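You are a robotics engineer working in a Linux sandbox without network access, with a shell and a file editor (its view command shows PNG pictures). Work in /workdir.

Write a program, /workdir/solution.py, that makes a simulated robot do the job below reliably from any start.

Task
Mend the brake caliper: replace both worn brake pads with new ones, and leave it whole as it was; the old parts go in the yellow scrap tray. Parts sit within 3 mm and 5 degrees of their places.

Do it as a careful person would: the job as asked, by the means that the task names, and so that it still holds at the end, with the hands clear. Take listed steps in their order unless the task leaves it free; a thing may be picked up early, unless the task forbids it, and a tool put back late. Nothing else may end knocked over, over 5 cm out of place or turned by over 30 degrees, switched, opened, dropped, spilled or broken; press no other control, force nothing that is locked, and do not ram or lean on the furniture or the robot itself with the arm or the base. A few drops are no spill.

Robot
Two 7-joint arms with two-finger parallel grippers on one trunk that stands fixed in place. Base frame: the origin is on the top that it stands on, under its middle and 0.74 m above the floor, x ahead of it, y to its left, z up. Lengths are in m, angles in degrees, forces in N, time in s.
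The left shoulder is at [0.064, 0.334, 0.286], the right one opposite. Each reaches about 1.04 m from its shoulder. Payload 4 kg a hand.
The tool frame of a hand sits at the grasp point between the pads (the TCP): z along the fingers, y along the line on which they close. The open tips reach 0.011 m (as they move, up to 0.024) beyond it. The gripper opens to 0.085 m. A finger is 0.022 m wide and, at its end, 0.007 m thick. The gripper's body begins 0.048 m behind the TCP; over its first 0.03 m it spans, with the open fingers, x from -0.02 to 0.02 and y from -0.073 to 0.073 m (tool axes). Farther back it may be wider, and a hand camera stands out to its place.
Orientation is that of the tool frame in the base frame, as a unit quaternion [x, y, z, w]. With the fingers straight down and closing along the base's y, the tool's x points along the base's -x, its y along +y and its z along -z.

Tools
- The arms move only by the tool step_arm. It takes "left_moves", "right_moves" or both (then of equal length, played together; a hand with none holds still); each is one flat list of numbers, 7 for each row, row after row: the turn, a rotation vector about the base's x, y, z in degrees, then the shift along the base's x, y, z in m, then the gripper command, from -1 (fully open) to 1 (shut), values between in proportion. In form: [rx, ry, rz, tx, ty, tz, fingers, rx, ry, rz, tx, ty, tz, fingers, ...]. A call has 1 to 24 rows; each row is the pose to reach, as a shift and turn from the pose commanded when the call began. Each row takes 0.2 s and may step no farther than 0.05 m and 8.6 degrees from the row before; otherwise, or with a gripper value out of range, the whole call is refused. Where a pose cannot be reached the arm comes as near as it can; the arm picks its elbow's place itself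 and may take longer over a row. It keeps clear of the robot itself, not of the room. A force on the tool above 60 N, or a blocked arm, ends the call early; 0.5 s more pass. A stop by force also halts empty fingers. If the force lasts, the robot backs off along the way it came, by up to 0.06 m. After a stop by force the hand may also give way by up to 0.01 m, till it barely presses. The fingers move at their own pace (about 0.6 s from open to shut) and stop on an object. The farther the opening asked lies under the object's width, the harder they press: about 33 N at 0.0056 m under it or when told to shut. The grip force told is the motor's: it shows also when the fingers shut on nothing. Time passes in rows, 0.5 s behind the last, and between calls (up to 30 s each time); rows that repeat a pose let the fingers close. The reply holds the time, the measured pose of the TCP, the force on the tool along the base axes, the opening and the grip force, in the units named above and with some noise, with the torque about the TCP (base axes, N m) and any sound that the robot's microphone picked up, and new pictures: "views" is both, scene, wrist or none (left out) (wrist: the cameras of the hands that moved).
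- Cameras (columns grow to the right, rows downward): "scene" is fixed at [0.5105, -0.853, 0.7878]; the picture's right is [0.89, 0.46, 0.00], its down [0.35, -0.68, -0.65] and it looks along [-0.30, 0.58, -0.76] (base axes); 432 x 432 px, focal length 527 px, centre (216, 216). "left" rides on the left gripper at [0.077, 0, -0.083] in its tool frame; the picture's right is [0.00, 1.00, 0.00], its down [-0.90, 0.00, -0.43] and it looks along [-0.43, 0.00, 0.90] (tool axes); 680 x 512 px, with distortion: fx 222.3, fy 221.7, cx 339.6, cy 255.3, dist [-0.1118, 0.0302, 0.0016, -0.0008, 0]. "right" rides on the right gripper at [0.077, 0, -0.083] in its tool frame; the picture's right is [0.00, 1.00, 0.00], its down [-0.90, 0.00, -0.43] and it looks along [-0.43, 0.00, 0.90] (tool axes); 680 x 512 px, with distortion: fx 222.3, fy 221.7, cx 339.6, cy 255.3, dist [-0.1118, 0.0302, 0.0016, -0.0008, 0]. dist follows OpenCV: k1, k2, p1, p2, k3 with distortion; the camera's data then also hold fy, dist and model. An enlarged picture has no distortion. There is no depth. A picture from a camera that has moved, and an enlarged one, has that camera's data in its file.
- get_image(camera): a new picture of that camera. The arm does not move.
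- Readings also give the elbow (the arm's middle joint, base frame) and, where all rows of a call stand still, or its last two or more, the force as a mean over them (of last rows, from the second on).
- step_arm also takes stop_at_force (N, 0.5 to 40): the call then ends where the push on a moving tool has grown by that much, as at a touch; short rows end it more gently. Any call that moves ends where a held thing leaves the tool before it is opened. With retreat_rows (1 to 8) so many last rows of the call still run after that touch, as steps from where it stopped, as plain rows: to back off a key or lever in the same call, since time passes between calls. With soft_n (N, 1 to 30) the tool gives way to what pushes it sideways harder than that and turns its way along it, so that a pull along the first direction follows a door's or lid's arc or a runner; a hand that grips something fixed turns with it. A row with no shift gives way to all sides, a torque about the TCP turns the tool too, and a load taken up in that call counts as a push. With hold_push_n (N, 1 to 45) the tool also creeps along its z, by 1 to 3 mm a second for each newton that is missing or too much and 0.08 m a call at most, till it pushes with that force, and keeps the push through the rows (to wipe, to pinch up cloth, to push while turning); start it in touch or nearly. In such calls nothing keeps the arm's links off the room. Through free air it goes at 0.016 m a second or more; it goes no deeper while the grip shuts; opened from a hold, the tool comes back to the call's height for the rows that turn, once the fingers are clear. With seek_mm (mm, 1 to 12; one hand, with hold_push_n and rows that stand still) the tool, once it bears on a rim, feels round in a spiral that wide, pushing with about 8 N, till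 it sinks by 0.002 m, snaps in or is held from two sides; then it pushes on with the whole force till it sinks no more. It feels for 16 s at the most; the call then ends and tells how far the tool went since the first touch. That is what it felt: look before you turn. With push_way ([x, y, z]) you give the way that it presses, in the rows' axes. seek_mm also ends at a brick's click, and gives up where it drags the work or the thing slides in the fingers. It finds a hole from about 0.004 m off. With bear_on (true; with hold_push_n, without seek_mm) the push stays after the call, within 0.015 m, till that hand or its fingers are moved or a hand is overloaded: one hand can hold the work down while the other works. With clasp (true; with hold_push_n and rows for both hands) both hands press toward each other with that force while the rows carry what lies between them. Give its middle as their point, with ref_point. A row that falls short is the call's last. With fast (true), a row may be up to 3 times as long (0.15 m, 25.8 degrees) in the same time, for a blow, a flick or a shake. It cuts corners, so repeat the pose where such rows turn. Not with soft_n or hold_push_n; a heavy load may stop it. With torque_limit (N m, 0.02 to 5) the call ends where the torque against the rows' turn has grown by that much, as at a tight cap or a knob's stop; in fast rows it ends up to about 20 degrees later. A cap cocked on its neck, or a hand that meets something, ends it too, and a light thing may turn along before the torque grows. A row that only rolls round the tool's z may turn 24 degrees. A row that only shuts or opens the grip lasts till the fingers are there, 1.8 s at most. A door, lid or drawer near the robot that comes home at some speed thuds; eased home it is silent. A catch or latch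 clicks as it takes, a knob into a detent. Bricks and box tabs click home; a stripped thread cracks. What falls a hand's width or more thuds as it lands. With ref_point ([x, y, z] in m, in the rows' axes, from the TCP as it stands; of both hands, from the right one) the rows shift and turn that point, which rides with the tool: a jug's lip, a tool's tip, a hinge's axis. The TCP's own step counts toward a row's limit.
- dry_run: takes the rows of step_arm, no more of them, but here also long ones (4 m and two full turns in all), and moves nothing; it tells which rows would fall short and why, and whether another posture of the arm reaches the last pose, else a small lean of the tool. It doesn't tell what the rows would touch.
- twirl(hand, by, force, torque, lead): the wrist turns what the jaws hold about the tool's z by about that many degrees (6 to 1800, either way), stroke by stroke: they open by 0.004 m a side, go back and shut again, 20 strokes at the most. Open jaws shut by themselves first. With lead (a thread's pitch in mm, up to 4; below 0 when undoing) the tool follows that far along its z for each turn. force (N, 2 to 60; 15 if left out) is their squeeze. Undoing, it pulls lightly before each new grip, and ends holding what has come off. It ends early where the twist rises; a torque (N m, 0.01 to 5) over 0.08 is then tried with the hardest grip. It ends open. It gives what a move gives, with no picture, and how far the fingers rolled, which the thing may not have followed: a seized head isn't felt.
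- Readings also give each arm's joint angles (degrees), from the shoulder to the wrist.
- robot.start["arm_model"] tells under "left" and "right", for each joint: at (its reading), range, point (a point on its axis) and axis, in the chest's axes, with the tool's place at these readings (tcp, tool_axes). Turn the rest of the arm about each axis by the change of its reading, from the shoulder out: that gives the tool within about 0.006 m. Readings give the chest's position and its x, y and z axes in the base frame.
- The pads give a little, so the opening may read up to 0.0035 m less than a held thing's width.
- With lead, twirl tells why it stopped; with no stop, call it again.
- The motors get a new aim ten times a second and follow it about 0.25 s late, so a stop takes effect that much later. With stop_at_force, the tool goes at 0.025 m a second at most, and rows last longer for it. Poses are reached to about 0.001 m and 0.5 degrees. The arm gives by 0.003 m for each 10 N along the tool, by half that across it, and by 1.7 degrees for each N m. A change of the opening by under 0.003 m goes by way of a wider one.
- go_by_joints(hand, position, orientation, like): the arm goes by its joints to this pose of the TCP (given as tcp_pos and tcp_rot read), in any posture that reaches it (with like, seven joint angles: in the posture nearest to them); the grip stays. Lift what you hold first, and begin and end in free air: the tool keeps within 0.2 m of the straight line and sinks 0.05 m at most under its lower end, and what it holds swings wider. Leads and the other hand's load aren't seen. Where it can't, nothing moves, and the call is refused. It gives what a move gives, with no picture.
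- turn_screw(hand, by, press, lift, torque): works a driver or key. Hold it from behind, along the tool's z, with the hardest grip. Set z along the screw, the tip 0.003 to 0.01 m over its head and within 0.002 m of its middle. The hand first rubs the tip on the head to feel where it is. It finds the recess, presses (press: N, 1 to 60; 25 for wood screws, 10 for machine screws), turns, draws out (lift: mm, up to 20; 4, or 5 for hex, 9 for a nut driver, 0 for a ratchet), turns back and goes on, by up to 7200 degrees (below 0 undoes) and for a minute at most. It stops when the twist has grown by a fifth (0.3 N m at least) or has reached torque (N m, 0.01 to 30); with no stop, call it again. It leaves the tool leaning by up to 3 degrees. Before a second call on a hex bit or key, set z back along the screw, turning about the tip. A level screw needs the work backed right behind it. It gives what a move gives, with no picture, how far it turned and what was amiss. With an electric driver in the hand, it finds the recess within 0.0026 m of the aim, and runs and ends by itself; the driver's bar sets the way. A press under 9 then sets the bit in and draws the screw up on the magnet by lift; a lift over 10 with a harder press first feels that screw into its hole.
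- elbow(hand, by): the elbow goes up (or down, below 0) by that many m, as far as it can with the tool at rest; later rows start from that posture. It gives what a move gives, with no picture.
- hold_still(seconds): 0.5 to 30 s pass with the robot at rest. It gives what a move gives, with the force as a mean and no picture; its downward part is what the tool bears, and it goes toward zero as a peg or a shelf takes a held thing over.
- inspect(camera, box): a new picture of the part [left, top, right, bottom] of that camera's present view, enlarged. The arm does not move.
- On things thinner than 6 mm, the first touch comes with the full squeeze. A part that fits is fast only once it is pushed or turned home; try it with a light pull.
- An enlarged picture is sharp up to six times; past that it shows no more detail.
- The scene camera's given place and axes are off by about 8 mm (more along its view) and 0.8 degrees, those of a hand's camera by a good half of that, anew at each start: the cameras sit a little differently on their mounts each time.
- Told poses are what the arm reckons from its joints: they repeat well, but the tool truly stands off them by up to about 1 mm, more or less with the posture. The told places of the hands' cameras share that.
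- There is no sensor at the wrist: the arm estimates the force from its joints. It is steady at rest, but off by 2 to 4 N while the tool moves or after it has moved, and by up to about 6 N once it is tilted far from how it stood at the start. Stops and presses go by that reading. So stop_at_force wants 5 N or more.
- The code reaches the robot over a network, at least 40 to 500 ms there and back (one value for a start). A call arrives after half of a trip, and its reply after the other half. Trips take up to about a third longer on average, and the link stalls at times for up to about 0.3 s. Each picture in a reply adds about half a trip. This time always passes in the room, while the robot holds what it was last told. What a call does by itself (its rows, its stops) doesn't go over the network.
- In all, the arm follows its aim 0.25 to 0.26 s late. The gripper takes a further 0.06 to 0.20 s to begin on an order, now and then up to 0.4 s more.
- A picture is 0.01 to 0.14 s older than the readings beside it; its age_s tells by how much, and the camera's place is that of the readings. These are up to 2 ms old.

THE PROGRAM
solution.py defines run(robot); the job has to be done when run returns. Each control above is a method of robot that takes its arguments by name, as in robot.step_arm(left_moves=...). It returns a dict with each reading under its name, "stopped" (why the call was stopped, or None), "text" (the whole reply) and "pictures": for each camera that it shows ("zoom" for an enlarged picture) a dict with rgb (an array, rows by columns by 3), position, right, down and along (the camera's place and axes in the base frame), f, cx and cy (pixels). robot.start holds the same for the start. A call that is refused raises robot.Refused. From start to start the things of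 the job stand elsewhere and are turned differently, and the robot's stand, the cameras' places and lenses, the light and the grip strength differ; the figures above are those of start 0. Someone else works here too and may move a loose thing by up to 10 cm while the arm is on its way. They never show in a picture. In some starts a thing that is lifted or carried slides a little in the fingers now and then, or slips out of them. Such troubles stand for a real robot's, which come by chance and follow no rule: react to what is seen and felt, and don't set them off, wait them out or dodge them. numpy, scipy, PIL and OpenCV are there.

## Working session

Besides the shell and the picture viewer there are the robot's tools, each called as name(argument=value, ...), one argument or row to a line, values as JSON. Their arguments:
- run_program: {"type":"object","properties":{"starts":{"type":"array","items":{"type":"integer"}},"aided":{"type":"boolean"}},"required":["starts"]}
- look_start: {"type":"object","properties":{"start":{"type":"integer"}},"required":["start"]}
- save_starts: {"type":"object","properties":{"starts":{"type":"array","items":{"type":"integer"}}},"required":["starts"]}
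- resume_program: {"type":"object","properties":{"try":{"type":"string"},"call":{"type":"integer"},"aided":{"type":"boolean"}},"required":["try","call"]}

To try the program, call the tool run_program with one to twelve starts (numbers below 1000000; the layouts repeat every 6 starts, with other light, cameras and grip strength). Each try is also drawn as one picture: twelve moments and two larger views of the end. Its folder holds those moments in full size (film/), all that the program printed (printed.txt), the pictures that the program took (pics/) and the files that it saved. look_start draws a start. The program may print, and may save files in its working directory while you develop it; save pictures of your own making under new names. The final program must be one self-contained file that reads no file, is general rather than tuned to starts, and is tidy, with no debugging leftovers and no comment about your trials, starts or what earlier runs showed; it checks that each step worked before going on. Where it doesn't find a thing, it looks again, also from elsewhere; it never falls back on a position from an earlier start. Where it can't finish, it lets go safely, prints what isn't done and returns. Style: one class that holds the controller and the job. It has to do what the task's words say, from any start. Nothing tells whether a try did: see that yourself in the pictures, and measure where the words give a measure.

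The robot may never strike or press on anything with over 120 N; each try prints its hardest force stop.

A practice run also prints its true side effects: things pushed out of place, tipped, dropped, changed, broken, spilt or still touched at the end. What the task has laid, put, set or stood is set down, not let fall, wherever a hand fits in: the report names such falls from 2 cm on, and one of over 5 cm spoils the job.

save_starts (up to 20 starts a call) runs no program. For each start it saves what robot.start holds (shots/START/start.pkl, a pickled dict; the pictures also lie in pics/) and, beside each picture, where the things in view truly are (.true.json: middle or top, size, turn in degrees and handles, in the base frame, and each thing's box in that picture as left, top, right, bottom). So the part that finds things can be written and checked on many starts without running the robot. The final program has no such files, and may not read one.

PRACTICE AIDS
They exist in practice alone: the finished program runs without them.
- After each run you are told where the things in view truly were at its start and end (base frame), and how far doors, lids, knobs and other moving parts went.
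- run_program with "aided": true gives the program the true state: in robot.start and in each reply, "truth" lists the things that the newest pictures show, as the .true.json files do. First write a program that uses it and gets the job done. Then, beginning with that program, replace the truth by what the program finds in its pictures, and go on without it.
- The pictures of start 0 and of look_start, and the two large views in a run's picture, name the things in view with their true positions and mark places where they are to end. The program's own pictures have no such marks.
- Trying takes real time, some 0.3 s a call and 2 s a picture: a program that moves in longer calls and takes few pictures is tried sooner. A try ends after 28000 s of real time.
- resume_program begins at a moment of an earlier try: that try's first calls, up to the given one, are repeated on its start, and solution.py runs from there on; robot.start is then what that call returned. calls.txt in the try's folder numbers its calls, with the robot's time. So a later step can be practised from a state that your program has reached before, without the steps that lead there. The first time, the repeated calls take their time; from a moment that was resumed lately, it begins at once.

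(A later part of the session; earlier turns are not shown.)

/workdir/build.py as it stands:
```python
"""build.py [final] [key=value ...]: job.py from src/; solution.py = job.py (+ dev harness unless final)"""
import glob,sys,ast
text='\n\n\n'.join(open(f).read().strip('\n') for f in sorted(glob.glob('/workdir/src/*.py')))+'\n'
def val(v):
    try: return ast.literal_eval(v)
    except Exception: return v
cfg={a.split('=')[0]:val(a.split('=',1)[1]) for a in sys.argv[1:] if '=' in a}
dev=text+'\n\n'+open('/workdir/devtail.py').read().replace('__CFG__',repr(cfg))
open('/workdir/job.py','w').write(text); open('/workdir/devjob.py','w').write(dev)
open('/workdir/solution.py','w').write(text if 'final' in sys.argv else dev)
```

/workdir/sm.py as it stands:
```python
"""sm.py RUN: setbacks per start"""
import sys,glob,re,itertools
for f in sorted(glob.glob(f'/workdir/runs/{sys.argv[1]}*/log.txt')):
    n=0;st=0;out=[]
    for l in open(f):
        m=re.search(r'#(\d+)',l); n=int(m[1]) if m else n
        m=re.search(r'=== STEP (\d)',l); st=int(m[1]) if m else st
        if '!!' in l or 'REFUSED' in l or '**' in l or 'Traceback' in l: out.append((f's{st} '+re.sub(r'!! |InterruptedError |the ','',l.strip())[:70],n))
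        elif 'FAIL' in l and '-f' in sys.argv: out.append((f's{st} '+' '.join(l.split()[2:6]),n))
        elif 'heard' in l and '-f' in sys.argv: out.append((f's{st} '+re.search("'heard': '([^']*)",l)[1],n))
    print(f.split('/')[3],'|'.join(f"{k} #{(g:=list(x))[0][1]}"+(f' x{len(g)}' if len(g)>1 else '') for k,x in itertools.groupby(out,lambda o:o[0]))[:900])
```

```bash
cd /workdir && sed -n 621,860p src/40_job.py; cat devtail.py; cat hook_drop.py
```

```text
        base, length, others = pose_of(self.caliper), standing_out(pin), self.obstacles(self.active, pin)
        eye = apply(invert(pose_of(pin)), view.pose[:3, 3])
        from_side = abs(eye[1]) < 0.45 * np.linalg.norm(eye)
        best = best_first(fit_pose(view, PIN.solids, base @ drawn_out(pin.seat, out), (0.0003, 0.002, 0.0001, 0.2, 0, 3),
                                   0.004, others, shift(y=0.008 + out))
                          for out in [length, *np.arange(0, 0.05 * from_side, 0.006)])[0]
        place = invert(base) @ best.pose
        surplus = pin.seat[1, 3] - place[1, 3] - length
        if from_side and abs(surplus) > 0.002:
            if best.quality > SURE_FIT:
                pin.place = place
            return best.quality > SURE_FIT
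        if best.quality > GOOD_FIT:
            pin.place = place @ shift(y=surplus)
        return from_side and best.quality > GOOD_FIT

    def confirm(self, view, thing):
        """Go on only if a view shows a thing. A pin may be hidden by the caliper, which then tells where it is."""
        thing.in_doubt = not self.refine(view, thing)
        if thing.in_doubt and thing.kind is not PIN:
            raise InterruptedError(f"the {thing.kind.name} is not seen where it should be")

    def track(self, hand, thing):
        """Measure a part from close by, and with it what it is seated in."""
        if thing.seat is None:
            view = self.close_up(hand, thing)
        else:
            view = self.close_up(hand, *(other for other in self.things if other.base is thing.base))
            self.confirm(view, thing.base)
        self.confirm(view, thing)

    def doubt_around(self, thing):
        """Have a thing looked for anew, and the loose things around it as well."""
        for other in self.things:
            if other is thing or other.base is None and is_near(other.place, pose_of(thing), 0.2, 360):
                other.in_doubt = True

    def locate(self, thing):
        """Find a thing, from one viewpoint after another."""
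        def shows(hand):
            if thing.seat is not None:
                self.refine(self.close_up(hand, thing.base), thing.base)
            return thing.place is not None and self.refine(self.close_up(hand, thing), thing)

        found = any(shows(hand) or self.spot(hand, thing) and shows(hand) for hand in self.viewpoints(thing))
        thing.in_doubt = False
        if not found:
            raise RuntimeError(f"the {thing.kind.name} is nowhere to be seen")

    def viewpoints(self, thing):
        """Hands in one viewpoint after another: round where a thing was, high over the bench, round the fixtures."""
        def around(target, count):
            if target.place is not None:
                yield from islice(self.circle(centre_of(target), 0.2 + radius_of(target.kind.solids)), count)

        yield from around(thing, 5)
        for (ahead, inward, roll), hand in product(((0, 0, 0), (0.12, 0.1, 0), (0.04, 0.18, 60)), self.hands):
            side = np.sign(SHOULDERS[hand.side][1])
            self.activate(hand)
            if self.travel(hand, shift(ahead, -side * inward) @ LOOKOUTS[hand.side] @ turn("z", side * roll)):
                yield hand
        for fixture in (self.caliper, self.board, self.tray):
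            yield from around(fixture, 5)

    def circle(self, point, length):
        """Hands whose cameras look at a point over a length, each time from a new direction."""
        aims = shift(*point) @ DOWNWARD @ shift(*(-CAMERA_MOUNT[:3, 3] - length * UP))
        costs = np.array([self.effort(hand, aims) + 2 * (hand is not self.active)
                          + np.abs(posture_for(hand.side, aims) - hand.posture).max(axis=1) / 100 for hand in self.hands])
        costs[:, self.share_unseen(aims) > 0] = np.inf
        gauges, used = [gauge(self.obstacles(hand, self.load_of(hand))) for hand in self.hands], []
        for h, a in cheapest_first(costs):
            if (all(aims[a, :3, 2] @ direction < 0.9 for direction in used)
                    and gauges[h](hand_balls(FULL_GAP, 0), [aims[a]]) > 0.015):
                self.activate(self.hands[h])
                used.append(aims[a, :3, 2])
                if self.travel(self.hands[h], aims[a]):
                    self.note(self.robot.hold_still(seconds=0.5))
                    yield self.hands[h]

    def spot(self, hand, thing):
        """Search a hand camera's present view for a thing. Tells whether it is found."""
        if thing.kind is PIN:
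            return False
        riders = [other for other in self.things if other.base is thing]
        solids = thing.kind.solids + [solid(part.colour, apply(rider.place, part.corners) / MM)
                                      for rider in riders for part in rider.kind.solids]
        others, rests = self.obstacles(hand, thing, *riders), list(chain(*thing.kind.rests))
        wide, leads = self.wide_view(hand), []
        for pixel, level in blobs(wide, thing.kind.colour, others):
            level *= bool(thing.kind.grips)
            point = on_level(wide, pixel, level + (0.01 if thing.kind.grips else middle_of(solids)[2]))[0]
            quality = match_templates(wide, solids, all_round(rests, 15), point, level, others)[0].quality
            away = 0 if thing.place is None else np.linalg.norm((point - centre_of(thing))[:2])
            leads.append(Record(point=point, level=level, quality=quality - 2 * away))
        for lead in best_first(leads)[:3]:
            view = self.zoom(hand, lead.point[None], radius_of(solids) + 0.03)
            if (self.recognise_part if thing.kind.grips else self.recognise_fixture)(view, thing, lead, solids, others):
                return True
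        return False

    @staticmethod
    def recognise_fixture(view, thing, lead, solids, others):
        """Try a thing that stands on the bench at a lead. Tells whether it is there."""
        matches = match_templates(view, solids, all_round([LEVEL], 15), lead.point, 0, others)[:3]
        fits = [fit_pose(view, solids, match.pose @ turn("z", yaw), (0.02, 0.02, 0.003, 0.5, 0.5, 10), 0.02, others, LEVEL)
                for match, yaw in product(matches, (0, 180))]
        best = max(fits, key=lambda fit: fit.quality * colour_match(view, solids, fit.pose, others, 0.003) ** 1.5)
        if best.quality > GOOD_FIT:
            thing.place = best.pose
        return best.quality > GOOD_FIT

    def recognise_part(self, view, thing, lead, solids, others):
        """Try a part at a lead, in a seat or in any attitude at all. Tells whether it is there."""
        pivot = shift(*middle_of(solids))
        seats = [(site.base, option.rest) for site in self.seat_sites(thing) for option in site.options
                 if not option.cost and is_near(pose_of(site.base) @ option.rest @ pivot, shift(*lead.point), 0.06, 360)]
        seated = [pose_of(base) @ seat for base, seat in seats]
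        attitudes = all_round([*LEANING, *chain(*thing.kind.rests)], 15)
        matches = match_templates(view, solids, attitudes, lead.point, lead.level, others)
        starts = [match.pose for match in matches[:12]]
        starts += [pose @ pivot @ shift(y=-0.005) @ turn("y", spin) @ invert(pivot)
                   for pose, spin in product(seated, range(0, 360, 45)) if thing is not self.cover]
        rough = best_first(fit_loose(view, thing.kind, start, (0.015, 20), 0.012, others) for start in starts)
        lying = [match for match in matches if np.abs(match.pose[2, :3]).max() > 0.99]
        starts = seated + [guess.pose for guess in rough[:4] + lying[:3]]
        fits = [fit_loose(view, thing.kind, start, (0.005, 5), 0.005, others) for start in starts]
        best = best_first([fit for fit in fits if fit.quality > SURE_FIT] or fits[:len(seated)] or fits)[0]
        pose = best.pose
        if thing is self.cover:  # its ends are alike, and are taken to point about as they did
            pose = settled(view, solids, best, others).pose
            pose = cover_pose(view, pose @ turn("z", 180 * (pose[:3, 0] @ pose_of(thing)[:3, 0] < 0)))
        if pose is None or best.quality < GOOD_FIT:
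            return False
        for base, seat in seats:
            if is_near(pose, pose_of(base) @ seat, 0.005, 5):
                rebase(thing, base, pose, seat)
                return self.refine(view, base)
        twins = [other for other in self.things if other.kind is thing.kind and other is not thing]
        if best.quality < SURE_FIT or any(is_near(pose, pose_of(twin), 0.008, 15) for twin in twins):
            return False
        rebase(thing, None, pose)
        rebase(thing, self.tray if self.is_in_tray(thing) else None, pose)
        return True

    # ----------------------------------------------------------------------------------- moving

    def note(self, reply):
        """Take over the readings of a reply."""
        for hand in self.hands:
            if f"{hand.side}_tcp_pos" in reply:
                hand.place = shift(*reply[f"{hand.side}_tcp_pos"])
                hand.place[:3, :3] = Rotation.from_quat(reply[f"{hand.side}_tcp_rot"]).as_matrix()
                hand.gap = reply[f"{hand.side}_finger_gap"]
                hand.joints = np.array(reply[f"{hand.side}_joint angles"])
                hand.posture = JOINT_SIGNS[hand.side] * [hand.joints[0] - hand.joints[2], hand.joints[1], *hand.joints[3:]]
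        heard = str(reply.get("heard"))
        if "snap" in heard or "pop" in heard:
            self.cover_is_fast = heard.rfind("snap") > heard.rfind("pop")
        return reply

    def move(self, hand, poses, stride=0.04, rest=0, **options):
        """Lead the tool through poses and let it rest for some rows. Tells whether nothing stopped it."""
        steps, load = in_steps([hand.place, *poses], stride) + [poses[-1]] * rest, self.load_of(hand)
        for first in range(0, len(steps), 22):
            if not is_near(hand.place, steps[first], *LONGEST_ROW):
                return False
            rows = []
            for pose in steps[first:first + 22]:
                offset, rotation = difference(hand.place, pose)
                rows += [*rotation.tolist(), *offset.tolist(), 1 - 2 * hand.opening / FULL_GAP]
            reply = self.note(self.robot.step_arm(**{f"{hand.side}_moves": rows}, **options))
            if load and hand.gap < EMPTY_GAP:
                self.lose(hand, load)
            if reply["stopped"]:
                return False
        return True

    def lose(self, hand, load):
        """Give up a load that the fingers have lost. Its fall may have shifted other things."""
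        level = level_under(centre_of(load), self.obstacles(hand, load))
        rebase(load, None, resting(load.kind.solids, pose_of(load), *centre_of(load)[:2], level))
        load.has_fallen = True
        self.doubt_around(load)
        self.set_fingers(hand, 0.03)
        raise InterruptedError(f"the {load.kind.name} keeps slipping out of the fingers")

    def push(self, hand, goal, force, stride, rest=0):
        """Move slowly toward a pose until it is reached or something resists with the force."""
        return self.move(hand, [goal], stride, rest, stop_at_force=force)

    def set_fingers(self, hand, opening):
        hand.opening = opening
        self.move(hand, [hand.place])

    def go(self, hand, goal):
        """Go to a pose on a clear way, feeling for things on the last of the way down. Tells whether it got there."""
        if is_near(hand.place, goal, 0.012, 6):
            self.push(hand, goal, 15, 0.005)
        elif way := self.plan_way(hand, goal):
            rise, drop = way[0][2, 3] - hand.place[2, 3], way[-1][2, 3] - goal[2, 3]
            stretches = [way[:1]] * int(rise > 0.02) + [way[1:]] + [[raised(goal, 0.04)]] * int(drop > 0.06)
            if all(self.move(hand, stretch) for stretch in stretches) and drop > 0.02:
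                if not self.push(hand, goal, 15, 0.005):
                    self.move(hand, way[-1:])
        return is_near(hand.place, goal, 0.004, 2)

    def travel(self, hand, goal):
        """Go to a pose, by way of the lookout if the direct way fails or winds the arm up."""
        if self.go(hand, goal) and abs(hand.joints[0]) < 145:
            return True
        self.park(hand)
        return self.go(hand, goal)

    def activate(self, hand):
        """Clear the bench for a hand: only one is away from its lookout at a time."""
        if hand is not self.active:
            self.park(self.active)
            self.active = hand

    def park(self, hand):
        """Bring an arm to its lookout, and unwind its joints there."""
        lookout = LOOKOUTS[hand.side]
        if not self.go(hand, lookout):
            self.push(hand, raised(hand.place, 0.1), 15, 0.005)
            if not self.go(hand, lookout):
                raise RuntimeError(f"the {hand.side} arm does not get to its lookout")
        joints = np.insert(posture_for(hand.side, lookout) * JOINT_SIGNS[hand.side], 2, 0)
        if np.abs(hand.joints - joints).max() > 45:
            self.note(self.robot.go_by_joints(hand=hand.side, position=lookout[:3, 3].tolist(), like=joints.tolist(),
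                                              orientation=Rotation.from_matrix(lookout[:3, :3]).as_quat().tolist()))


def run(robot):
    CaliperJob(robot).run()
# ======================================================================= development harness
import pickle as _pk, time as _tm, os as _os, traceback as _tb, gzip as _gz
np.set_printoptions(precision=1, suppress=True, linewidth=250)
_CFG = __CFG__
_LOG = None; _DEPTH = [0]; _N = [0]; _TRUTH = {}
def _six(T): return np.r_[T[:3, 3] * 1000, Rotation.from_matrix(T[:3, :3]).as_rotvec(degrees=True)]
def _log(*a): print('  ' * _DEPTH[0], *a, file=_LOG, flush=True)
class _Proxy:
    def __init__(s, r): s._r = r; s.start = r.start; s.Refused = r.Refused
    def __getattr__(s, name):
        f = getattr(s._r, name)
        def call(**kw):
            try: r = f(**kw)
            except s.Refused as e: _log('REFUSED', name, e); raise
            _N[0] += 1
            if r.get('time_s', 0) > _CFG.get('limit', 900): _log('!! time limit'); raise SystemExit
            if 'truth' in r: _TRUTH['last'] = r['truth']
            if name in ('inspect', 'get_image'):
                if _CFG.get('truth') and 'truth' in r:
                    _log(f'#{_N[0]} truth', [(t['name'].split()[0], *np.round(np.array(t['centre'])*1000).astype(int).tolist(), t['yaw'], t['tilt']) for t in r['truth'] if 'centre' in t and any(k in t['name'] for k in _CFG['truth'])])
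                return r
            h = kw.get('hand') or ('left' if 'left_moves' in kw else 'right')
            if name == 'dry_run': _log(f'#{_N[0]} dry', r['text'][:200]); return r
            ex = {k: v for k, v in r.items() if not k.startswith(('left_', 'right_', 'chest')) and k not in ('text', 'pictures', 'truth', 'time_s', 'stopped') and 'joints allow' not in k and not k.startswith(('stopped in','stops so'))}
            o = {k: v for k, v in kw.items() if not k.endswith('_moves') and k != 'hand'}
            _log(f"#{_N[0]} {name[:5]}{len(kw.get(h + '_moves', [])) // 7} {h[0]} t={r['time_s']} p={np.array(r[h + '_tcp_pos']) * 1000} F={r[h + '_wrist_force']} gap={r[h + '_finger_gap'] * 1000:.1f} q={[round(a) for a in r[h + '_joint angles']]}".replace(', ', ' '),
                 *[f'{k}={v}' for k, v in o.items()], (r['stopped'] or '')[:90], ex or '')
            return r
        return call
def _name(x):
    if isinstance(x, Record): return x.kind.name if hasattr(x, 'kind') else getattr(x, 'side', '')
    return ''
def _wrap(n):
    f = getattr(CaliperJob, n)
    def g(self, *a, **k):
        if n == 'route' and _CFG.get('routing'): return f(self, *a, **k)
        _log(n, *[_name(x) for x in a]); _DEPTH[0] += 1; t = _tm.process_time()
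        if n == 'route': _CFG['routing'] = True
        try: r = f(self, *a, **k)
        except (InterruptedError, RuntimeError) as e:
            if not hasattr(e, 'told'): e.told = True; _log('!!', type(e).__name__, e)
            raise
        finally: _DEPTH[0] -= 1; _CFG['routing'] = False
        t = _tm.process_time() - t
        if n == 'route' and r: _log('->', r.hand.side, f'w={r.grip.width*1e3:.0f} cost={r.grip.cost:.1f}', 'held' if a[1] is None else f'z={((a[1] @ r.grip.pose)[:3, 2] * 100).round()}', 'to', _name(r.site.base) or 'bench', (r.option.place[:3, 3] * 1e3).round(), 'up', (r.option.place[2, :3] * 100).round(), 'z', ((pose_of(r.site.base) @ r.option.place @ r.grip.pose)[:3, 2] * 100).round(), f'cpu {t:.0f}')
        elif n == 'route': _log('-> NO ROUTE', f'cpu {t:.0f}')
        elif n == 'plan_stroke': _log('->', r[0].side, (r[1].pose[:3, 3] * 1e3).round(), 'z', (r[1].pose[:3, 2] * 100).round(), f'cost={r[1].cost:.1f}', r[2], f'cpu {t:.0f}')
        elif n == 'spot' and not r or n in ('insert', 'lay') and not r: _log('->', n, r, f'cpu {t:.0f}')
        return r
    setattr(CaliperJob, n, g)
def _overlay(view, items, fn):
    im = np.clip(view.rgb[..., ::-1] ** 0.8 * 255, 0, 255).astype(np.uint8).copy()
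    for solids, pose, others in items:
        pts, px, n, col = visible_edges(view, solids, invert(view.pose) @ pose, others)
        if len(pts) < 1: continue
        off, w = find_edges(view, px, n, col, 4, 1)
        for p, o, k in zip(px, off, w):
            cv2.circle(im, tuple((p * 16).round().astype(int).tolist()), 16, (0, 255, 0) if k > 0.03 and abs(o) < 1.5 else (255, 0, 255), -1, cv2.LINE_AA, 4)
    cv2.imwrite(fn, im)
def _install():
    for n in 'route plan_stroke drag grasp lift put_down locate spot insert lay slide_pin bring'.split(): _wrap(n)
    g = globals(); fits = []
    fp, cm, rf, sp = fit_pose, colour_match, CaliperJob.refine, CaliperJob.spot
    def fit(view, solids, pose, spread, reach, others, pivot):
        r = fp(view, solids, pose, spread, reach, others, pivot); fits.append(Record(pose=r.pose, quality=r.quality, solids=solids, others=others, view=view, cm=g['_CM'])); return r
    def col(*a): g['_CM'] = cm(*a); return g['_CM']
    def refine(self, view, thing, *a, **k):
        before = pose_of(thing); n = len(fits); r = rf(self, view, thing, *a, **k); b = best_first(fits[n:])[0]
        _log(f"#{_N[0]} refine {thing.kind.name} {'ok' if r else 'FAIL'} q={b.quality:.2f} cm={b.cm:.2f} q0={fits[n].quality:.2f} d={_six(invert(before) @ b.pose)} place={_six(thing.place)}")
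        _overlay(view, [(b.solids, b.pose, b.others)], f"o/{_N[0]:03d}_{thing.kind.name.split()[0]}.jpg"); del fits[n:]; return r
    def spot(self, hand, thing, *a, **k):
        fits.clear(); t = _tm.process_time(); r = sp(self, hand, thing, *a, **k)
        if fits:
            b = best_first(fits)[0]
            _log(f'#{_N[0]}', 'found' if r else 'best', thing.kind.name, f'q={b.quality:.2f}', (apply(b.pose, middle_of(thing.kind.solids)) * 1e3).round(), 'up', (b.pose[2, :3] * 100).round(), _name(thing.base), f'cpu {_tm.process_time() - t:.0f}', 'TRUE', _true(thing.kind.name.split()[0]))
            _overlay(b.view, [(b.solids, pose_of(thing) if r else b.pose, b.others)], f"o/{_N[0]:03d}_found_{thing.kind.name.split()[0]}.jpg")
        return r
    vw = CaliperJob.view
    def view(self, hand, picture):
        state = {k: v for k, v in vars(self).items() if k != 'robot'}
        _save(f'v/{_N[0]:03d}.pkl', dict(state=state, step=_CFG.get('step'), side=hand.side, pic=picture, truth=_TRUTH.get('last'))); return vw(self, hand, picture)
    g['fit_pose'], g['colour_match'], CaliperJob.refine, CaliperJob.spot, CaliperJob.view = fit, col, refine, spot, view
def _true(key, truth=None):
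    return ' '.join(f"({' '.join(str(round(x * 1e3)) for x in t['centre'])} y{t['yaw']:.0f} t{t['tilt']})" for t in truth or _TRUTH.get('last') or [] if 'centre' in t and key in t['name'] and 'leaflet' not in t['name'])
_KINDS = ['CALIPER', 'BOARD', 'TRAY', 'COVER', 'PIN', 'WORN_PAD', 'NEW_PAD']
def _save(fn, obj):
    ids = {id(globals()[k]): k for k in _KINDS}
    for h in obj['state']['hands']: ids[id(h.lens['rgb'])] = 'RGB'
    class P(_pk.Pickler):
        def persistent_id(s, o): return ids.get(id(o))
    with _gz.open(fn, 'wb', 1) as f: P(f).dump(obj)
def _load(fn):
    class U(_pk.Unpickler):
        def persistent_load(s, k): return np.zeros((512, 680, 3), np.uint8) if k == 'RGB' else globals()[k]
    return U(_gz.open(fn) if open(fn, 'rb').read(1) == b'\x1f' else open(fn, 'rb')).load()
def run(robot):
    global _LOG
    _LOG = open('log.txt', 'w')
    for d in 'ovc': _os.makedirs(d, exist_ok=True)
    _install(); proxy = _Proxy(robot); first = 0
    if 'resume' not in _CFG: job = CaliperJob(proxy)
    else:
        c = _load(_CFG['resume']); job = CaliperJob.__new__(CaliperJob); vars(job).update(c['state']); job.robot = proxy
        first, _N[0] = c.get('step', _CFG.get('first')), c.get('calls') or int(_CFG['resume'][-7:-4]); job.note(proxy.hold_still(seconds=0.5))
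    def staged(i, label, f):
        def g(*a):
            _save(f'c/{i}.pkl', dict(state={k: v for k, v in vars(job).items() if k != 'robot'}, step=i, calls=_N[0]))
            _log(f'=== STEP {i} after call {_N[0]}: {label}')
            if i == _CFG.get('until'): raise SystemExit
            _CFG['step'] = i; f(*a)
        return g
    steps = [(l, staged(i, l, f)) for i, (l, f) in enumerate(job.steps())][first:]
    CaliperJob.steps = lambda self: steps
    if _CFG.get('hook'): exec(open(_CFG['hook']).read(), globals()); hook(job)
    try: job.run()
    except SystemExit: pass
    except Exception: _log(_tb.format_exc()); print(_tb.format_exc()[-600:])
def hook(job):
    """starts 100..999: every carried part is let fall once per step, at a random row of its carry"""
    import re
    m = re.search(r'start(\d+)', _os.getcwd()); _log('cwd', _os.getcwd())
    if not m or not 100 <= int(m[1]) < 1000: return
    _CFG['limit'] = 2500
    rng = np.random.default_rng(int(m[1])); plan = {}; proxy = job.robot; real = proxy.step_arm
    def step_arm(**kw):
        side = 'left' if 'left_moves' in kw else 'right'; hand = job.hands[HANDS.index(side)]; load = job.load_of(hand)
        rows = np.reshape(kw[side + '_moves'], (-1, 7))
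        if load and _CFG['step'] in _CFG.get('dropsteps', (1, 3, 4, 6)):
            key = id(load), _CFG['step']
            n = plan.setdefault(key, int(rng.integers(12, 44)))
            if 0 <= n < len(rows):
                plan[key] = -1
                rows = np.concatenate([rows, rows[-1:], rows[-1:]])[:n + 2]; rows = np.concatenate([rows, rows[-1:], rows[-1:]])
                rows[n:, 6] = 1 - 2 * min(load.grip.width + 0.005, 0.085) / 0.085
                _log('** DROP', load.kind.name, 'from', centre_of(load) * 1e3 + rows[n, 3:6] * 1e3)
                real(**{side + '_moves': rows[:24].ravel().tolist()})
                return real(**{side + '_moves': [0, 0, 0, 0, 0, 0, 1]})
            if n >= 0: plan[key] = n - len(rows)
        return real(**kw)
    proxy.step_arm = step_arm
```

```bash
cd /workdir && cp -r src tmp/src_v4 && python3 build.py limit=1500 && tail -3 solution.py && grep -n "^_CFG" solution.py
```

```text
    try: job.run()
    except SystemExit: pass
    except Exception: _log(_tb.format_exc()); print(_tb.format_exc()[-600:])
1730:_CFG = {'limit': 1500}
```

run_program(
  starts=[63,64,65,66,67,68,69,70,71,72,73,74],
  aided=true,
)

```text
start 63: the program ran to its end; ended at 476 s after 228 calls; force stops 0; side effects: none; picture: runs/035_start63/film.png
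truly, at the start (base frame, m): brake caliper middle [0.32, 0.211, 0.056], turned 169.0 degrees; new brake pad middle [0.559, 0.261, 0.039], turned -171.0 degrees; new brake pad middle [0.572, 0.172, 0.039], turned -171.0 degrees; pad pin middle [0.344, 0.218, 0.098], turned 169.0 degrees; pad pin middle [0.302, 0.226, 0.098], turned 169.0 degrees; dust cover middle [0.32, 0.211, 0.116], turned 169.0 degrees; yellow scrap tray top [0.063, 0.166, 0.004], turned 178.0 degrees; brake caliper leaflet middle [0.319, -0.087, 0.133], turned 174.0 degrees; brake pad board middle [0.567, 0.209, 0.016], turned -171.0 degrees; yellow scrap tray middle [0.063, 0.166, 0.02], turned 178.0 degrees
truly, at the end (base frame, m): brake caliper middle [0.32, 0.211, 0.056], turned 169.0 degrees; new brake pad middle [0.322, 0.218, 0.09], turned -11.0 degrees; new brake pad middle [0.319, 0.205, 0.09], turned 169.0 degrees; pad pin middle [0.343, 0.218, 0.098], turned 169.0 degrees; pad pin middle [0.302, 0.226, 0.098], turned 169.0 degrees; dust cover middle [0.32, 0.211, 0.116], turned 169.0 degrees; worn brake pad middle [0.063, 0.206, 0.007], turned -122.0 degrees; worn brake pad middle [0.062, 0.124, 0.007], turned -122.0 degrees; yellow scrap tray top [0.063, 0.166, 0.004], turned 178.0 degrees; brake caliper leaflet middle [0.319, -0.087, 0.133], turned 174.0 degrees

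start 64: the program ran to its end; ended at 446 s after 232 calls; force stops 0; side effects: none; picture: runs/035_start64/film.png
truly, at the start (base frame, m): brake caliper middle [0.208, -0.311, 0.056], turned 83.0 degrees; new brake pad middle [0.26, -0.584, 0.039], turned 87.0 degrees; new brake pad middle [0.17, -0.579, 0.039], turned 87.0 degrees; pad pin middle [0.216, -0.333, 0.098], turned 83.0 degrees; pad pin middle [0.221, -0.292, 0.098], turned 83.0 degrees; dust cover middle [0.208, -0.311, 0.116], turned 83.0 degrees; yellow scrap tray top [0.206, -0.013, 0.004], turned 84.0 degrees; brake pad board middle [0.207, -0.581, 0.016], turned 87.0 degrees
truly, at the end (base frame, m): brake caliper middle [0.208, -0.311, 0.056], turned 83.0 degrees; new brake pad middle [0.201, -0.31, 0.09], turned 83.0 degrees; new brake pad middle [0.214, -0.312, 0.09], turned -97.0 degrees; pad pin middle [0.216, -0.333, 0.098], turned 83.0 degrees; pad pin middle [0.221, -0.291, 0.098], turned 83.0 degrees; dust cover middle [0.208, -0.311, 0.116], turned 83.0 degrees; worn brake pad middle [0.17, -0.009, 0.007], turned -96.0 degrees; worn brake pad middle [0.245, -0.015, 0.007], turned -126.0 degrees; yellow scrap tray top [0.206, -0.013, 0.004], turned 84.0 degrees

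start 65: the program ran to its end; ended at 509 s after 281 calls; force stops 0; side effects: none; picture: runs/035_start65/film.png
truly, at the start (base frame, m): brake caliper middle [0.204, 0.25, 0.056], turned -98.0 degrees; new brake pad middle [0.111, 0.536, 0.039], turned -86.0 degrees; new brake pad middle [0.201, 0.542, 0.039], turned -86.0 degrees; pad pin middle [0.196, 0.273, 0.098], turned -98.0 degrees; pad pin middle [0.19, 0.231, 0.098], turned -98.0 degrees; dust cover middle [0.204, 0.25, 0.116], turned -98.0 degrees; yellow scrap tray top [0.195, -0.015, 0.004], turned -88.0 degrees; brake caliper leaflet middle [0.462, 0.219, 0.133], turned -87.0 degrees; teal t-shirt middle [0.515, 0.892, 0.038], its own corners (two of the hem, then the upper outer ends) [[0.387, 0.941, 0.006], [0.457, 0.784, 0.006], [0.534, 0.811, 0.018], [0.478, 0.945, 0.005]], the middle of its top edge [0.558, 0.81, 0.008], 13% lying open; yellow scrap tray middle [0.195, -0.015, 0.02], turned -88.0 degrees; washing basket middle [0.393, 0.884, 0.043], turned -90.0 degrees; brake pad board middle [0.164, 0.539, 0.016], turned -86.0 degrees; teal t-shirt middle [0.263, 0.882, 0.04], its own corners (two of the hem, then the upper outer ends) [[0.328, 0.902, 0.006], [0.316, 0.912, 0.006], [0.348, 0.877, 0.005], [0.299, 0.997, 0.044]], the middle of its top edge [0.215, 0.914, 0.08], 12% lying open
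truly, at the end (base frame, m): brake caliper middle [0.204, 0.25, 0.056], turned -98.0 degrees; new brake pad middle [0.21, 0.25, 0.09], turned -99.0 degrees; new brake pad middle [0.197, 0.251, 0.09], turned 82.0 degrees; pad pin middle [0.196, 0.272, 0.098], turned -98.0 degrees; pad pin middle [0.19, 0.231, 0.098], turned -99.0 degrees; dust cover middle [0.204, 0.25, 0.116], turned -98.0 degrees; worn brake pad middle [0.156, -0.015, 0.007], turned 122.0 degrees; worn brake pad middle [0.236, -0.014, 0.007], turned -58.0 degrees; yellow scrap tray top [0.195, -0.015, 0.004], turned -88.0 degrees; brake caliper leaflet middle [0.462, 0.219, 0.133], turned -87.0 degrees

start 66: the program ran to its end; ended at 382 s after 229 calls; force stops 0; side effects: none; picture: runs/035_start66/film.png
truly, at the start (base frame, m): brake caliper middle [0.228, -0.302, 0.056], turned 95.0 degrees; new brake pad middle [0.249, -0.606, 0.039], turned 80.0 degrees; new brake pad middle [0.16, -0.592, 0.039], turned 80.0 degrees; pad pin middle [0.241, -0.322, 0.098], turned 95.0 degrees; pad pin middle [0.237, -0.28, 0.098], turned 95.0 degrees; dust cover middle [0.228, -0.302, 0.116], turned 95.0 degrees; yellow scrap tray top [0.233, -0.022, 0.004], turned 57.0 degrees; brake pad board middle [0.197, -0.598, 0.016], turned 80.0 degrees; yellow scrap tray middle [0.233, -0.022, 0.02], turned 57.0 degrees
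truly, at the end (base frame, m): brake caliper middle [0.228, -0.302, 0.056], turned 95.0 degrees; new brake pad middle [0.222, -0.302, 0.09], turned 95.0 degrees; new brake pad middle [0.235, -0.301, 0.09], turned -85.0 degrees; pad pin middle [0.241, -0.322, 0.098], turned 95.0 degrees; pad pin middle [0.237, -0.28, 0.098], turned 95.0 degrees; dust cover middle [0.228, -0.302, 0.116], turned 96.0 degrees; worn brake pad middle [0.266, -0.043, 0.007], turned 56.0 degrees; worn brake pad middle [0.201, -0.001, 0.007], turned 57.0 degrees; yellow scrap tray top [0.233, -0.022, 0.004], turned 57.0 degrees

start 67: the program ran to its end; ended at 555 s after 324 calls; force stops 0; side effects: none; picture: runs/035_start67/film.png
truly, at the start (base frame, m): brake caliper middle [0.201, 0.264, 0.056], turned -98.0 degrees; new brake pad middle [0.114, 0.557, 0.039], turned -103.0 degrees; new brake pad middle [0.201, 0.537, 0.039], turned -103.0 degrees; pad pin middle [0.193, 0.286, 0.098], turned -98.0 degrees; pad pin middle [0.187, 0.245, 0.098], turned -98.0 degrees; dust cover middle [0.201, 0.264, 0.116], turned -98.0 degrees; yellow scrap tray top [0.232, 0.002, 0.004], turned -119.0 degrees; brake caliper leaflet middle [0.483, 0.207, 0.133], turned -89.0 degrees; yellow scrap tray middle [0.232, 0.002, 0.02], turned -119.0 degrees; brake pad board middle [0.165, 0.545, 0.016], turned -103.0 degrees; washing basket middle [0.393, 0.884, 0.043], turned -90.0 degrees; teal t-shirt middle [0.515, 0.892, 0.038], its own corners (two of the hem, then the upper outer ends) [[0.387, 0.941, 0.006], [0.457, 0.784, 0.006], [0.534, 0.811, 0.018], [0.478, 0.945, 0.005]], the middle of its top edge [0.558, 0.81, 0.008], 13% lying open
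truly, at the end (base frame, m): brake caliper middle [0.201, 0.264, 0.056], turned -98.0 degrees; new brake pad middle [0.207, 0.262, 0.09], turned -97.0 degrees; new brake pad middle [0.194, 0.265, 0.09], turned 82.0 degrees; pad pin middle [0.193, 0.286, 0.098], turned -98.0 degrees; pad pin middle [0.187, 0.245, 0.098], turned -98.0 degrees; dust cover middle [0.201, 0.264, 0.116], turned -98.0 degrees; worn brake pad middle [0.199, 0.023, 0.007], turned 120.0 degrees; worn brake pad middle [0.266, -0.017, 0.007], turned 121.0 degrees; yellow scrap tray top [0.232, 0.002, 0.004], turned -119.0 degrees; brake caliper leaflet middle [0.483, 0.207, 0.133], turned -89.0 degrees

start 68: the program ran to its end; ended at 470 s after 251 calls; force stops 0; side effects: none; picture: runs/035_start68/film.png
truly, at the start (base frame, m): brake caliper middle [0.207, 0.28, 0.056], turned -66.0 degrees; new brake pad middle [0.12, 0.556, 0.039], turned -90.0 degrees; new brake pad middle [0.21, 0.555, 0.039], turned -90.0 degrees; pad pin middle [0.188, 0.295, 0.098], turned -66.0 degrees; pad pin middle [0.205, 0.257, 0.098], turned -66.0 degrees; dust cover middle [0.207, 0.28, 0.116], turned -66.0 degrees; yellow scrap tray top [0.185, 0.01, 0.004], turned -110.0 degrees; brake caliper leaflet middle [0.472, 0.195, 0.133], turned -103.0 degrees; yellow scrap tray middle [0.185, 0.01, 0.02], turned -110.0 degrees; brake pad board middle [0.173, 0.556, 0.016], turned -90.0 degrees
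truly, at the end (base frame, m): brake caliper middle [0.207, 0.28, 0.056], turned -66.0 degrees; new brake pad middle [0.213, 0.283, 0.09], turned -66.0 degrees; new brake pad middle [0.201, 0.278, 0.09], turned 114.0 degrees; pad pin middle [0.188, 0.295, 0.098], turned -65.0 degrees; pad pin middle [0.206, 0.256, 0.098], turned -66.0 degrees; dust cover middle [0.207, 0.28, 0.116], turned -66.0 degrees; worn brake pad middle [0.151, 0.024, 0.007], turned 100.0 degrees; worn brake pad middle [0.226, 0.0, 0.007], turned -49.0 degrees; yellow scrap tray top [0.185, 0.01, 0.004], turned -110.0 degrees; brake caliper leaflet middle [0.472, 0.195, 0.133], turned -103.0 degrees

start 69: the program ran to its end; ended at 406 s after 235 calls; force stops 0; side effects: none; picture: runs/035_start69/film.png
truly, at the start (base frame, m): brake caliper middle [0.32, 0.211, 0.056], turned 169.0 degrees; new brake pad middle [0.559, 0.261, 0.039], turned -171.0 degrees; new brake pad middle [0.572, 0.172, 0.039], turned -171.0 degrees; pad pin middle [0.344, 0.218, 0.098], turned 169.0 degrees; pad pin middle [0.302, 0.226, 0.098], turned 169.0 degrees; dust cover middle [0.32, 0.211, 0.116], turned 169.0 degrees; yellow scrap tray top [0.064, 0.166, 0.004], turned 178.0 degrees; brake caliper leaflet middle [0.319, -0.088, 0.133], turned 174.0 degrees; brake pad board middle [0.567, 0.209, 0.016], turned -171.0 degrees
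truly, at the end (base frame, m): brake caliper middle [0.32, 0.211, 0.056], turned 169.0 degrees; new brake pad middle [0.322, 0.217, 0.09], turned -11.0 degrees; new brake pad middle [0.319, 0.205, 0.09], turned 169.0 degrees; pad pin middle [0.343, 0.218, 0.098], turned 169.0 degrees; pad pin middle [0.302, 0.226, 0.098], turned 169.0 degrees; dust cover middle [0.32, 0.211, 0.116], turned 169.0 degrees; worn brake pad middle [0.067, 0.205, 0.007], turned -122.0 degrees; worn brake pad middle [0.062, 0.125, 0.007], turned -122.0 degrees; yellow scrap tray top [0.063, 0.166, 0.004], turned 178.0 degrees; brake caliper leaflet middle [0.319, -0.088, 0.133], turned 174.0 degrees

start 70: the program ran to its end; ended at 420 s after 234 calls; force stops 0; side effects: none; picture: runs/035_start70/film.png
truly, at the start (base frame, m): brake caliper middle [0.208, -0.311, 0.056], turned 83.0 degrees; new brake pad middle [0.26, -0.584, 0.039], turned 87.0 degrees; new brake pad middle [0.17, -0.579, 0.039], turned 87.0 degrees; pad pin middle [0.216, -0.333, 0.098], turned 83.0 degrees; pad pin middle [0.221, -0.292, 0.098], turned 83.0 degrees; dust cover middle [0.208, -0.311, 0.116], turned 83.0 degrees; yellow scrap tray top [0.206, -0.013, 0.004], turned 84.0 degrees; brake pad board middle [0.207, -0.581, 0.016], turned 87.0 degrees
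truly, at the end (base frame, m): brake caliper middle [0.208, -0.311, 0.056], turned 83.0 degrees; new brake pad middle [0.201, -0.31, 0.09], turned 83.0 degrees; new brake pad middle [0.214, -0.311, 0.09], turned -97.0 degrees; pad pin middle [0.216, -0.333, 0.098], turned 83.0 degrees; pad pin middle [0.221, -0.291, 0.098], turned 83.0 degrees; dust cover middle [0.208, -0.311, 0.116], turned 84.0 degrees; worn brake pad middle [0.168, -0.009, 0.007], turned -96.0 degrees; worn brake pad middle [0.245, -0.016, 0.007], turned -126.0 degrees; yellow scrap tray top [0.206, -0.013, 0.004], turned 84.0 degrees

start 71: the program ran to its end; ended at 663 s after 326 calls; force stops 0; side effects: none; picture: runs/035_start71/film.png
truly, at the start (base frame, m): brake caliper middle [0.204, 0.25, 0.056], turned -98.0 degrees; new brake pad middle [0.111, 0.536, 0.039], turned -86.0 degrees; new brake pad middle [0.201, 0.542, 0.039], turned -86.0 degrees; pad pin middle [0.196, 0.273, 0.098], turned -98.0 degrees; pad pin middle [0.19, 0.231, 0.098], turned -98.0 degrees; dust cover middle [0.204, 0.25, 0.116], turned -98.0 degrees; yellow scrap tray top [0.195, -0.015, 0.004], turned -88.0 degrees; brake caliper leaflet middle [0.462, 0.219, 0.133], turned -87.0 degrees; yellow scrap tray middle [0.195, -0.015, 0.02], turned -88.0 degrees; brake pad board middle [0.164, 0.539, 0.016], turned -86.0 degrees
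truly, at the end (base frame, m): brake caliper middle [0.204, 0.25, 0.056], turned -98.0 degrees; new brake pad middle [0.21, 0.25, 0.09], turned -98.0 degrees; new brake pad middle [0.197, 0.251, 0.09], turned 82.0 degrees; pad pin middle [0.196, 0.272, 0.098], turned -98.0 degrees; pad pin middle [0.19, 0.231, 0.098], turned -98.0 degrees; dust cover middle [0.204, 0.25, 0.116], turned -98.0 degrees; worn brake pad middle [0.157, -0.017, 0.007], turned 121.0 degrees; worn brake pad middle [0.238, -0.013, 0.007], turned -59.0 degrees; yellow scrap tray top [0.195, -0.015, 0.004], turned -88.0 degrees; brake caliper leaflet middle [0.462, 0.219, 0.133], turned -87.0 degrees

start 72: the program ran to its end; ended at 386 s after 230 calls; force stops 0; side effects: none; picture: runs/035_start72/film.png
truly, at the start (base frame, m): brake caliper middle [0.228, -0.302, 0.056], turned 95.0 degrees; new brake pad middle [0.249, -0.607, 0.039], turned 80.0 degrees; new brake pad middle [0.16, -0.592, 0.039], turned 80.0 degrees; pad pin middle [0.241, -0.322, 0.098], turned 95.0 degrees; pad pin middle [0.237, -0.28, 0.098], turned 95.0 degrees; dust cover middle [0.228, -0.302, 0.116], turned 95.0 degrees; yellow scrap tray top [0.233, -0.022, 0.004], turned 57.0 degrees; brake pad board middle [0.197, -0.598, 0.016], turned 80.0 degrees; yellow scrap tray middle [0.233, -0.022, 0.02], turned 57.0 degrees
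truly, at the end (base frame, m): brake caliper middle [0.228, -0.302, 0.056], turned 95.0 degrees; new brake pad middle [0.222, -0.302, 0.09], turned 95.0 degrees; new brake pad middle [0.235, -0.301, 0.09], turned -85.0 degrees; pad pin middle [0.241, -0.322, 0.098], turned 96.0 degrees; pad pin middle [0.237, -0.28, 0.098], turned 96.0 degrees; dust cover middle [0.228, -0.302, 0.116], turned 95.0 degrees; worn brake pad middle [0.264, -0.043, 0.007], turned 56.0 degrees; worn brake pad middle [0.202, -0.003, 0.007], turned 56.0 degrees; yellow scrap tray top [0.233, -0.023, 0.004], turned 57.0 degrees

start 73: the program ran to its end; ended at 529 s after 324 calls; force stops 0; side effects: none; picture: runs/035_start73/film.png
truly, at the start (base frame, m): brake caliper middle [0.201, 0.264, 0.056], turned -98.0 degrees; new brake pad middle [0.114, 0.557, 0.039], turned -103.0 degrees; new brake pad middle [0.201, 0.537, 0.039], turned -103.0 degrees; pad pin middle [0.193, 0.286, 0.098], turned -98.0 degrees; pad pin middle [0.187, 0.245, 0.098], turned -98.0 degrees; dust cover middle [0.201, 0.264, 0.116], turned -98.0 degrees; yellow scrap tray top [0.232, 0.002, 0.004], turned -119.0 degrees; brake caliper leaflet middle [0.483, 0.207, 0.133], turned -89.0 degrees; yellow scrap tray middle [0.232, 0.002, 0.02], turned -119.0 degrees; brake pad board middle [0.165, 0.545, 0.016], turned -103.0 degrees
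truly, at the end (base frame, m): brake caliper middle [0.201, 0.263, 0.056], turned -98.0 degrees; new brake pad middle [0.208, 0.262, 0.09], turned -98.0 degrees; new brake pad middle [0.195, 0.264, 0.09], turned 82.0 degrees; pad pin middle [0.193, 0.285, 0.098], turned -98.0 degrees; dust cover middle [0.201, 0.263, 0.116], turned -97.0 degrees; worn brake pad middle [0.199, 0.023, 0.007], turned 121.0 degrees; worn brake pad middle [0.265, -0.018, 0.007], turned 120.0 degrees; yellow scrap tray top [0.232, 0.002, 0.004], turned -119.0 degrees; brake caliper leaflet middle [0.483, 0.207, 0.133], turned -89.0 degrees

start 74: the program ran to its end; ended at 461 s after 236 calls; force stops 0; side effects: none; picture: runs/035_start74/film.png
truly, at the start (base frame, m): brake caliper middle [0.207, 0.28, 0.056], turned -66.0 degrees; new brake pad middle [0.12, 0.556, 0.039], turned -90.0 degrees; new brake pad middle [0.21, 0.555, 0.039], turned -90.0 degrees; pad pin middle [0.188, 0.295, 0.098], turned -66.0 degrees; pad pin middle [0.205, 0.257, 0.098], turned -66.0 degrees; dust cover middle [0.207, 0.28, 0.116], turned -66.0 degrees; yellow scrap tray top [0.185, 0.01, 0.004], turned -110.0 degrees; brake caliper leaflet middle [0.472, 0.195, 0.133], turned -103.0 degrees; brake pad board middle [0.173, 0.556, 0.016], turned -90.0 degrees; yellow scrap tray middle [0.185, 0.01, 0.02], turned -110.0 degrees
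truly, at the end (base frame, m): brake caliper middle [0.207, 0.28, 0.056], turned -66.0 degrees; new brake pad middle [0.212, 0.283, 0.09], turned -66.0 degrees; new brake pad middle [0.201, 0.278, 0.09], turned 114.0 degrees; pad pin middle [0.188, 0.295, 0.098], turned -66.0 degrees; pad pin middle [0.205, 0.257, 0.098], turned -66.0 degrees; dust cover middle [0.207, 0.28, 0.116], turned -66.0 degrees; worn brake pad middle [0.149, 0.024, 0.007], turned 100.0 degrees; worn brake pad middle [0.223, -0.003, 0.007], turned -49.0 degrees; yellow scrap tray top [0.185, 0.01, 0.004], turned -110.0 degrees; brake caliper leaflet middle [0.472, 0.195, 0.133], turned -103.0 degrees
```

```bash
cd /workdir && python3 sm.py 035 2>&1 | cut -c1-260 | head -80
```

```text
035_start63 
035_start64 
035_start65 
035_start66 
035_start67 s4 new pad keeps slipping out of fingers #184
035_start68 s3 worn pad keeps sliding in fingers #122
035_start69 
035_start70 
035_start71 s5 a pin does not slide as far as it should #222|s6 cover is not seen where it should be #262
035_start72 
035_start73 
035_start74 
```

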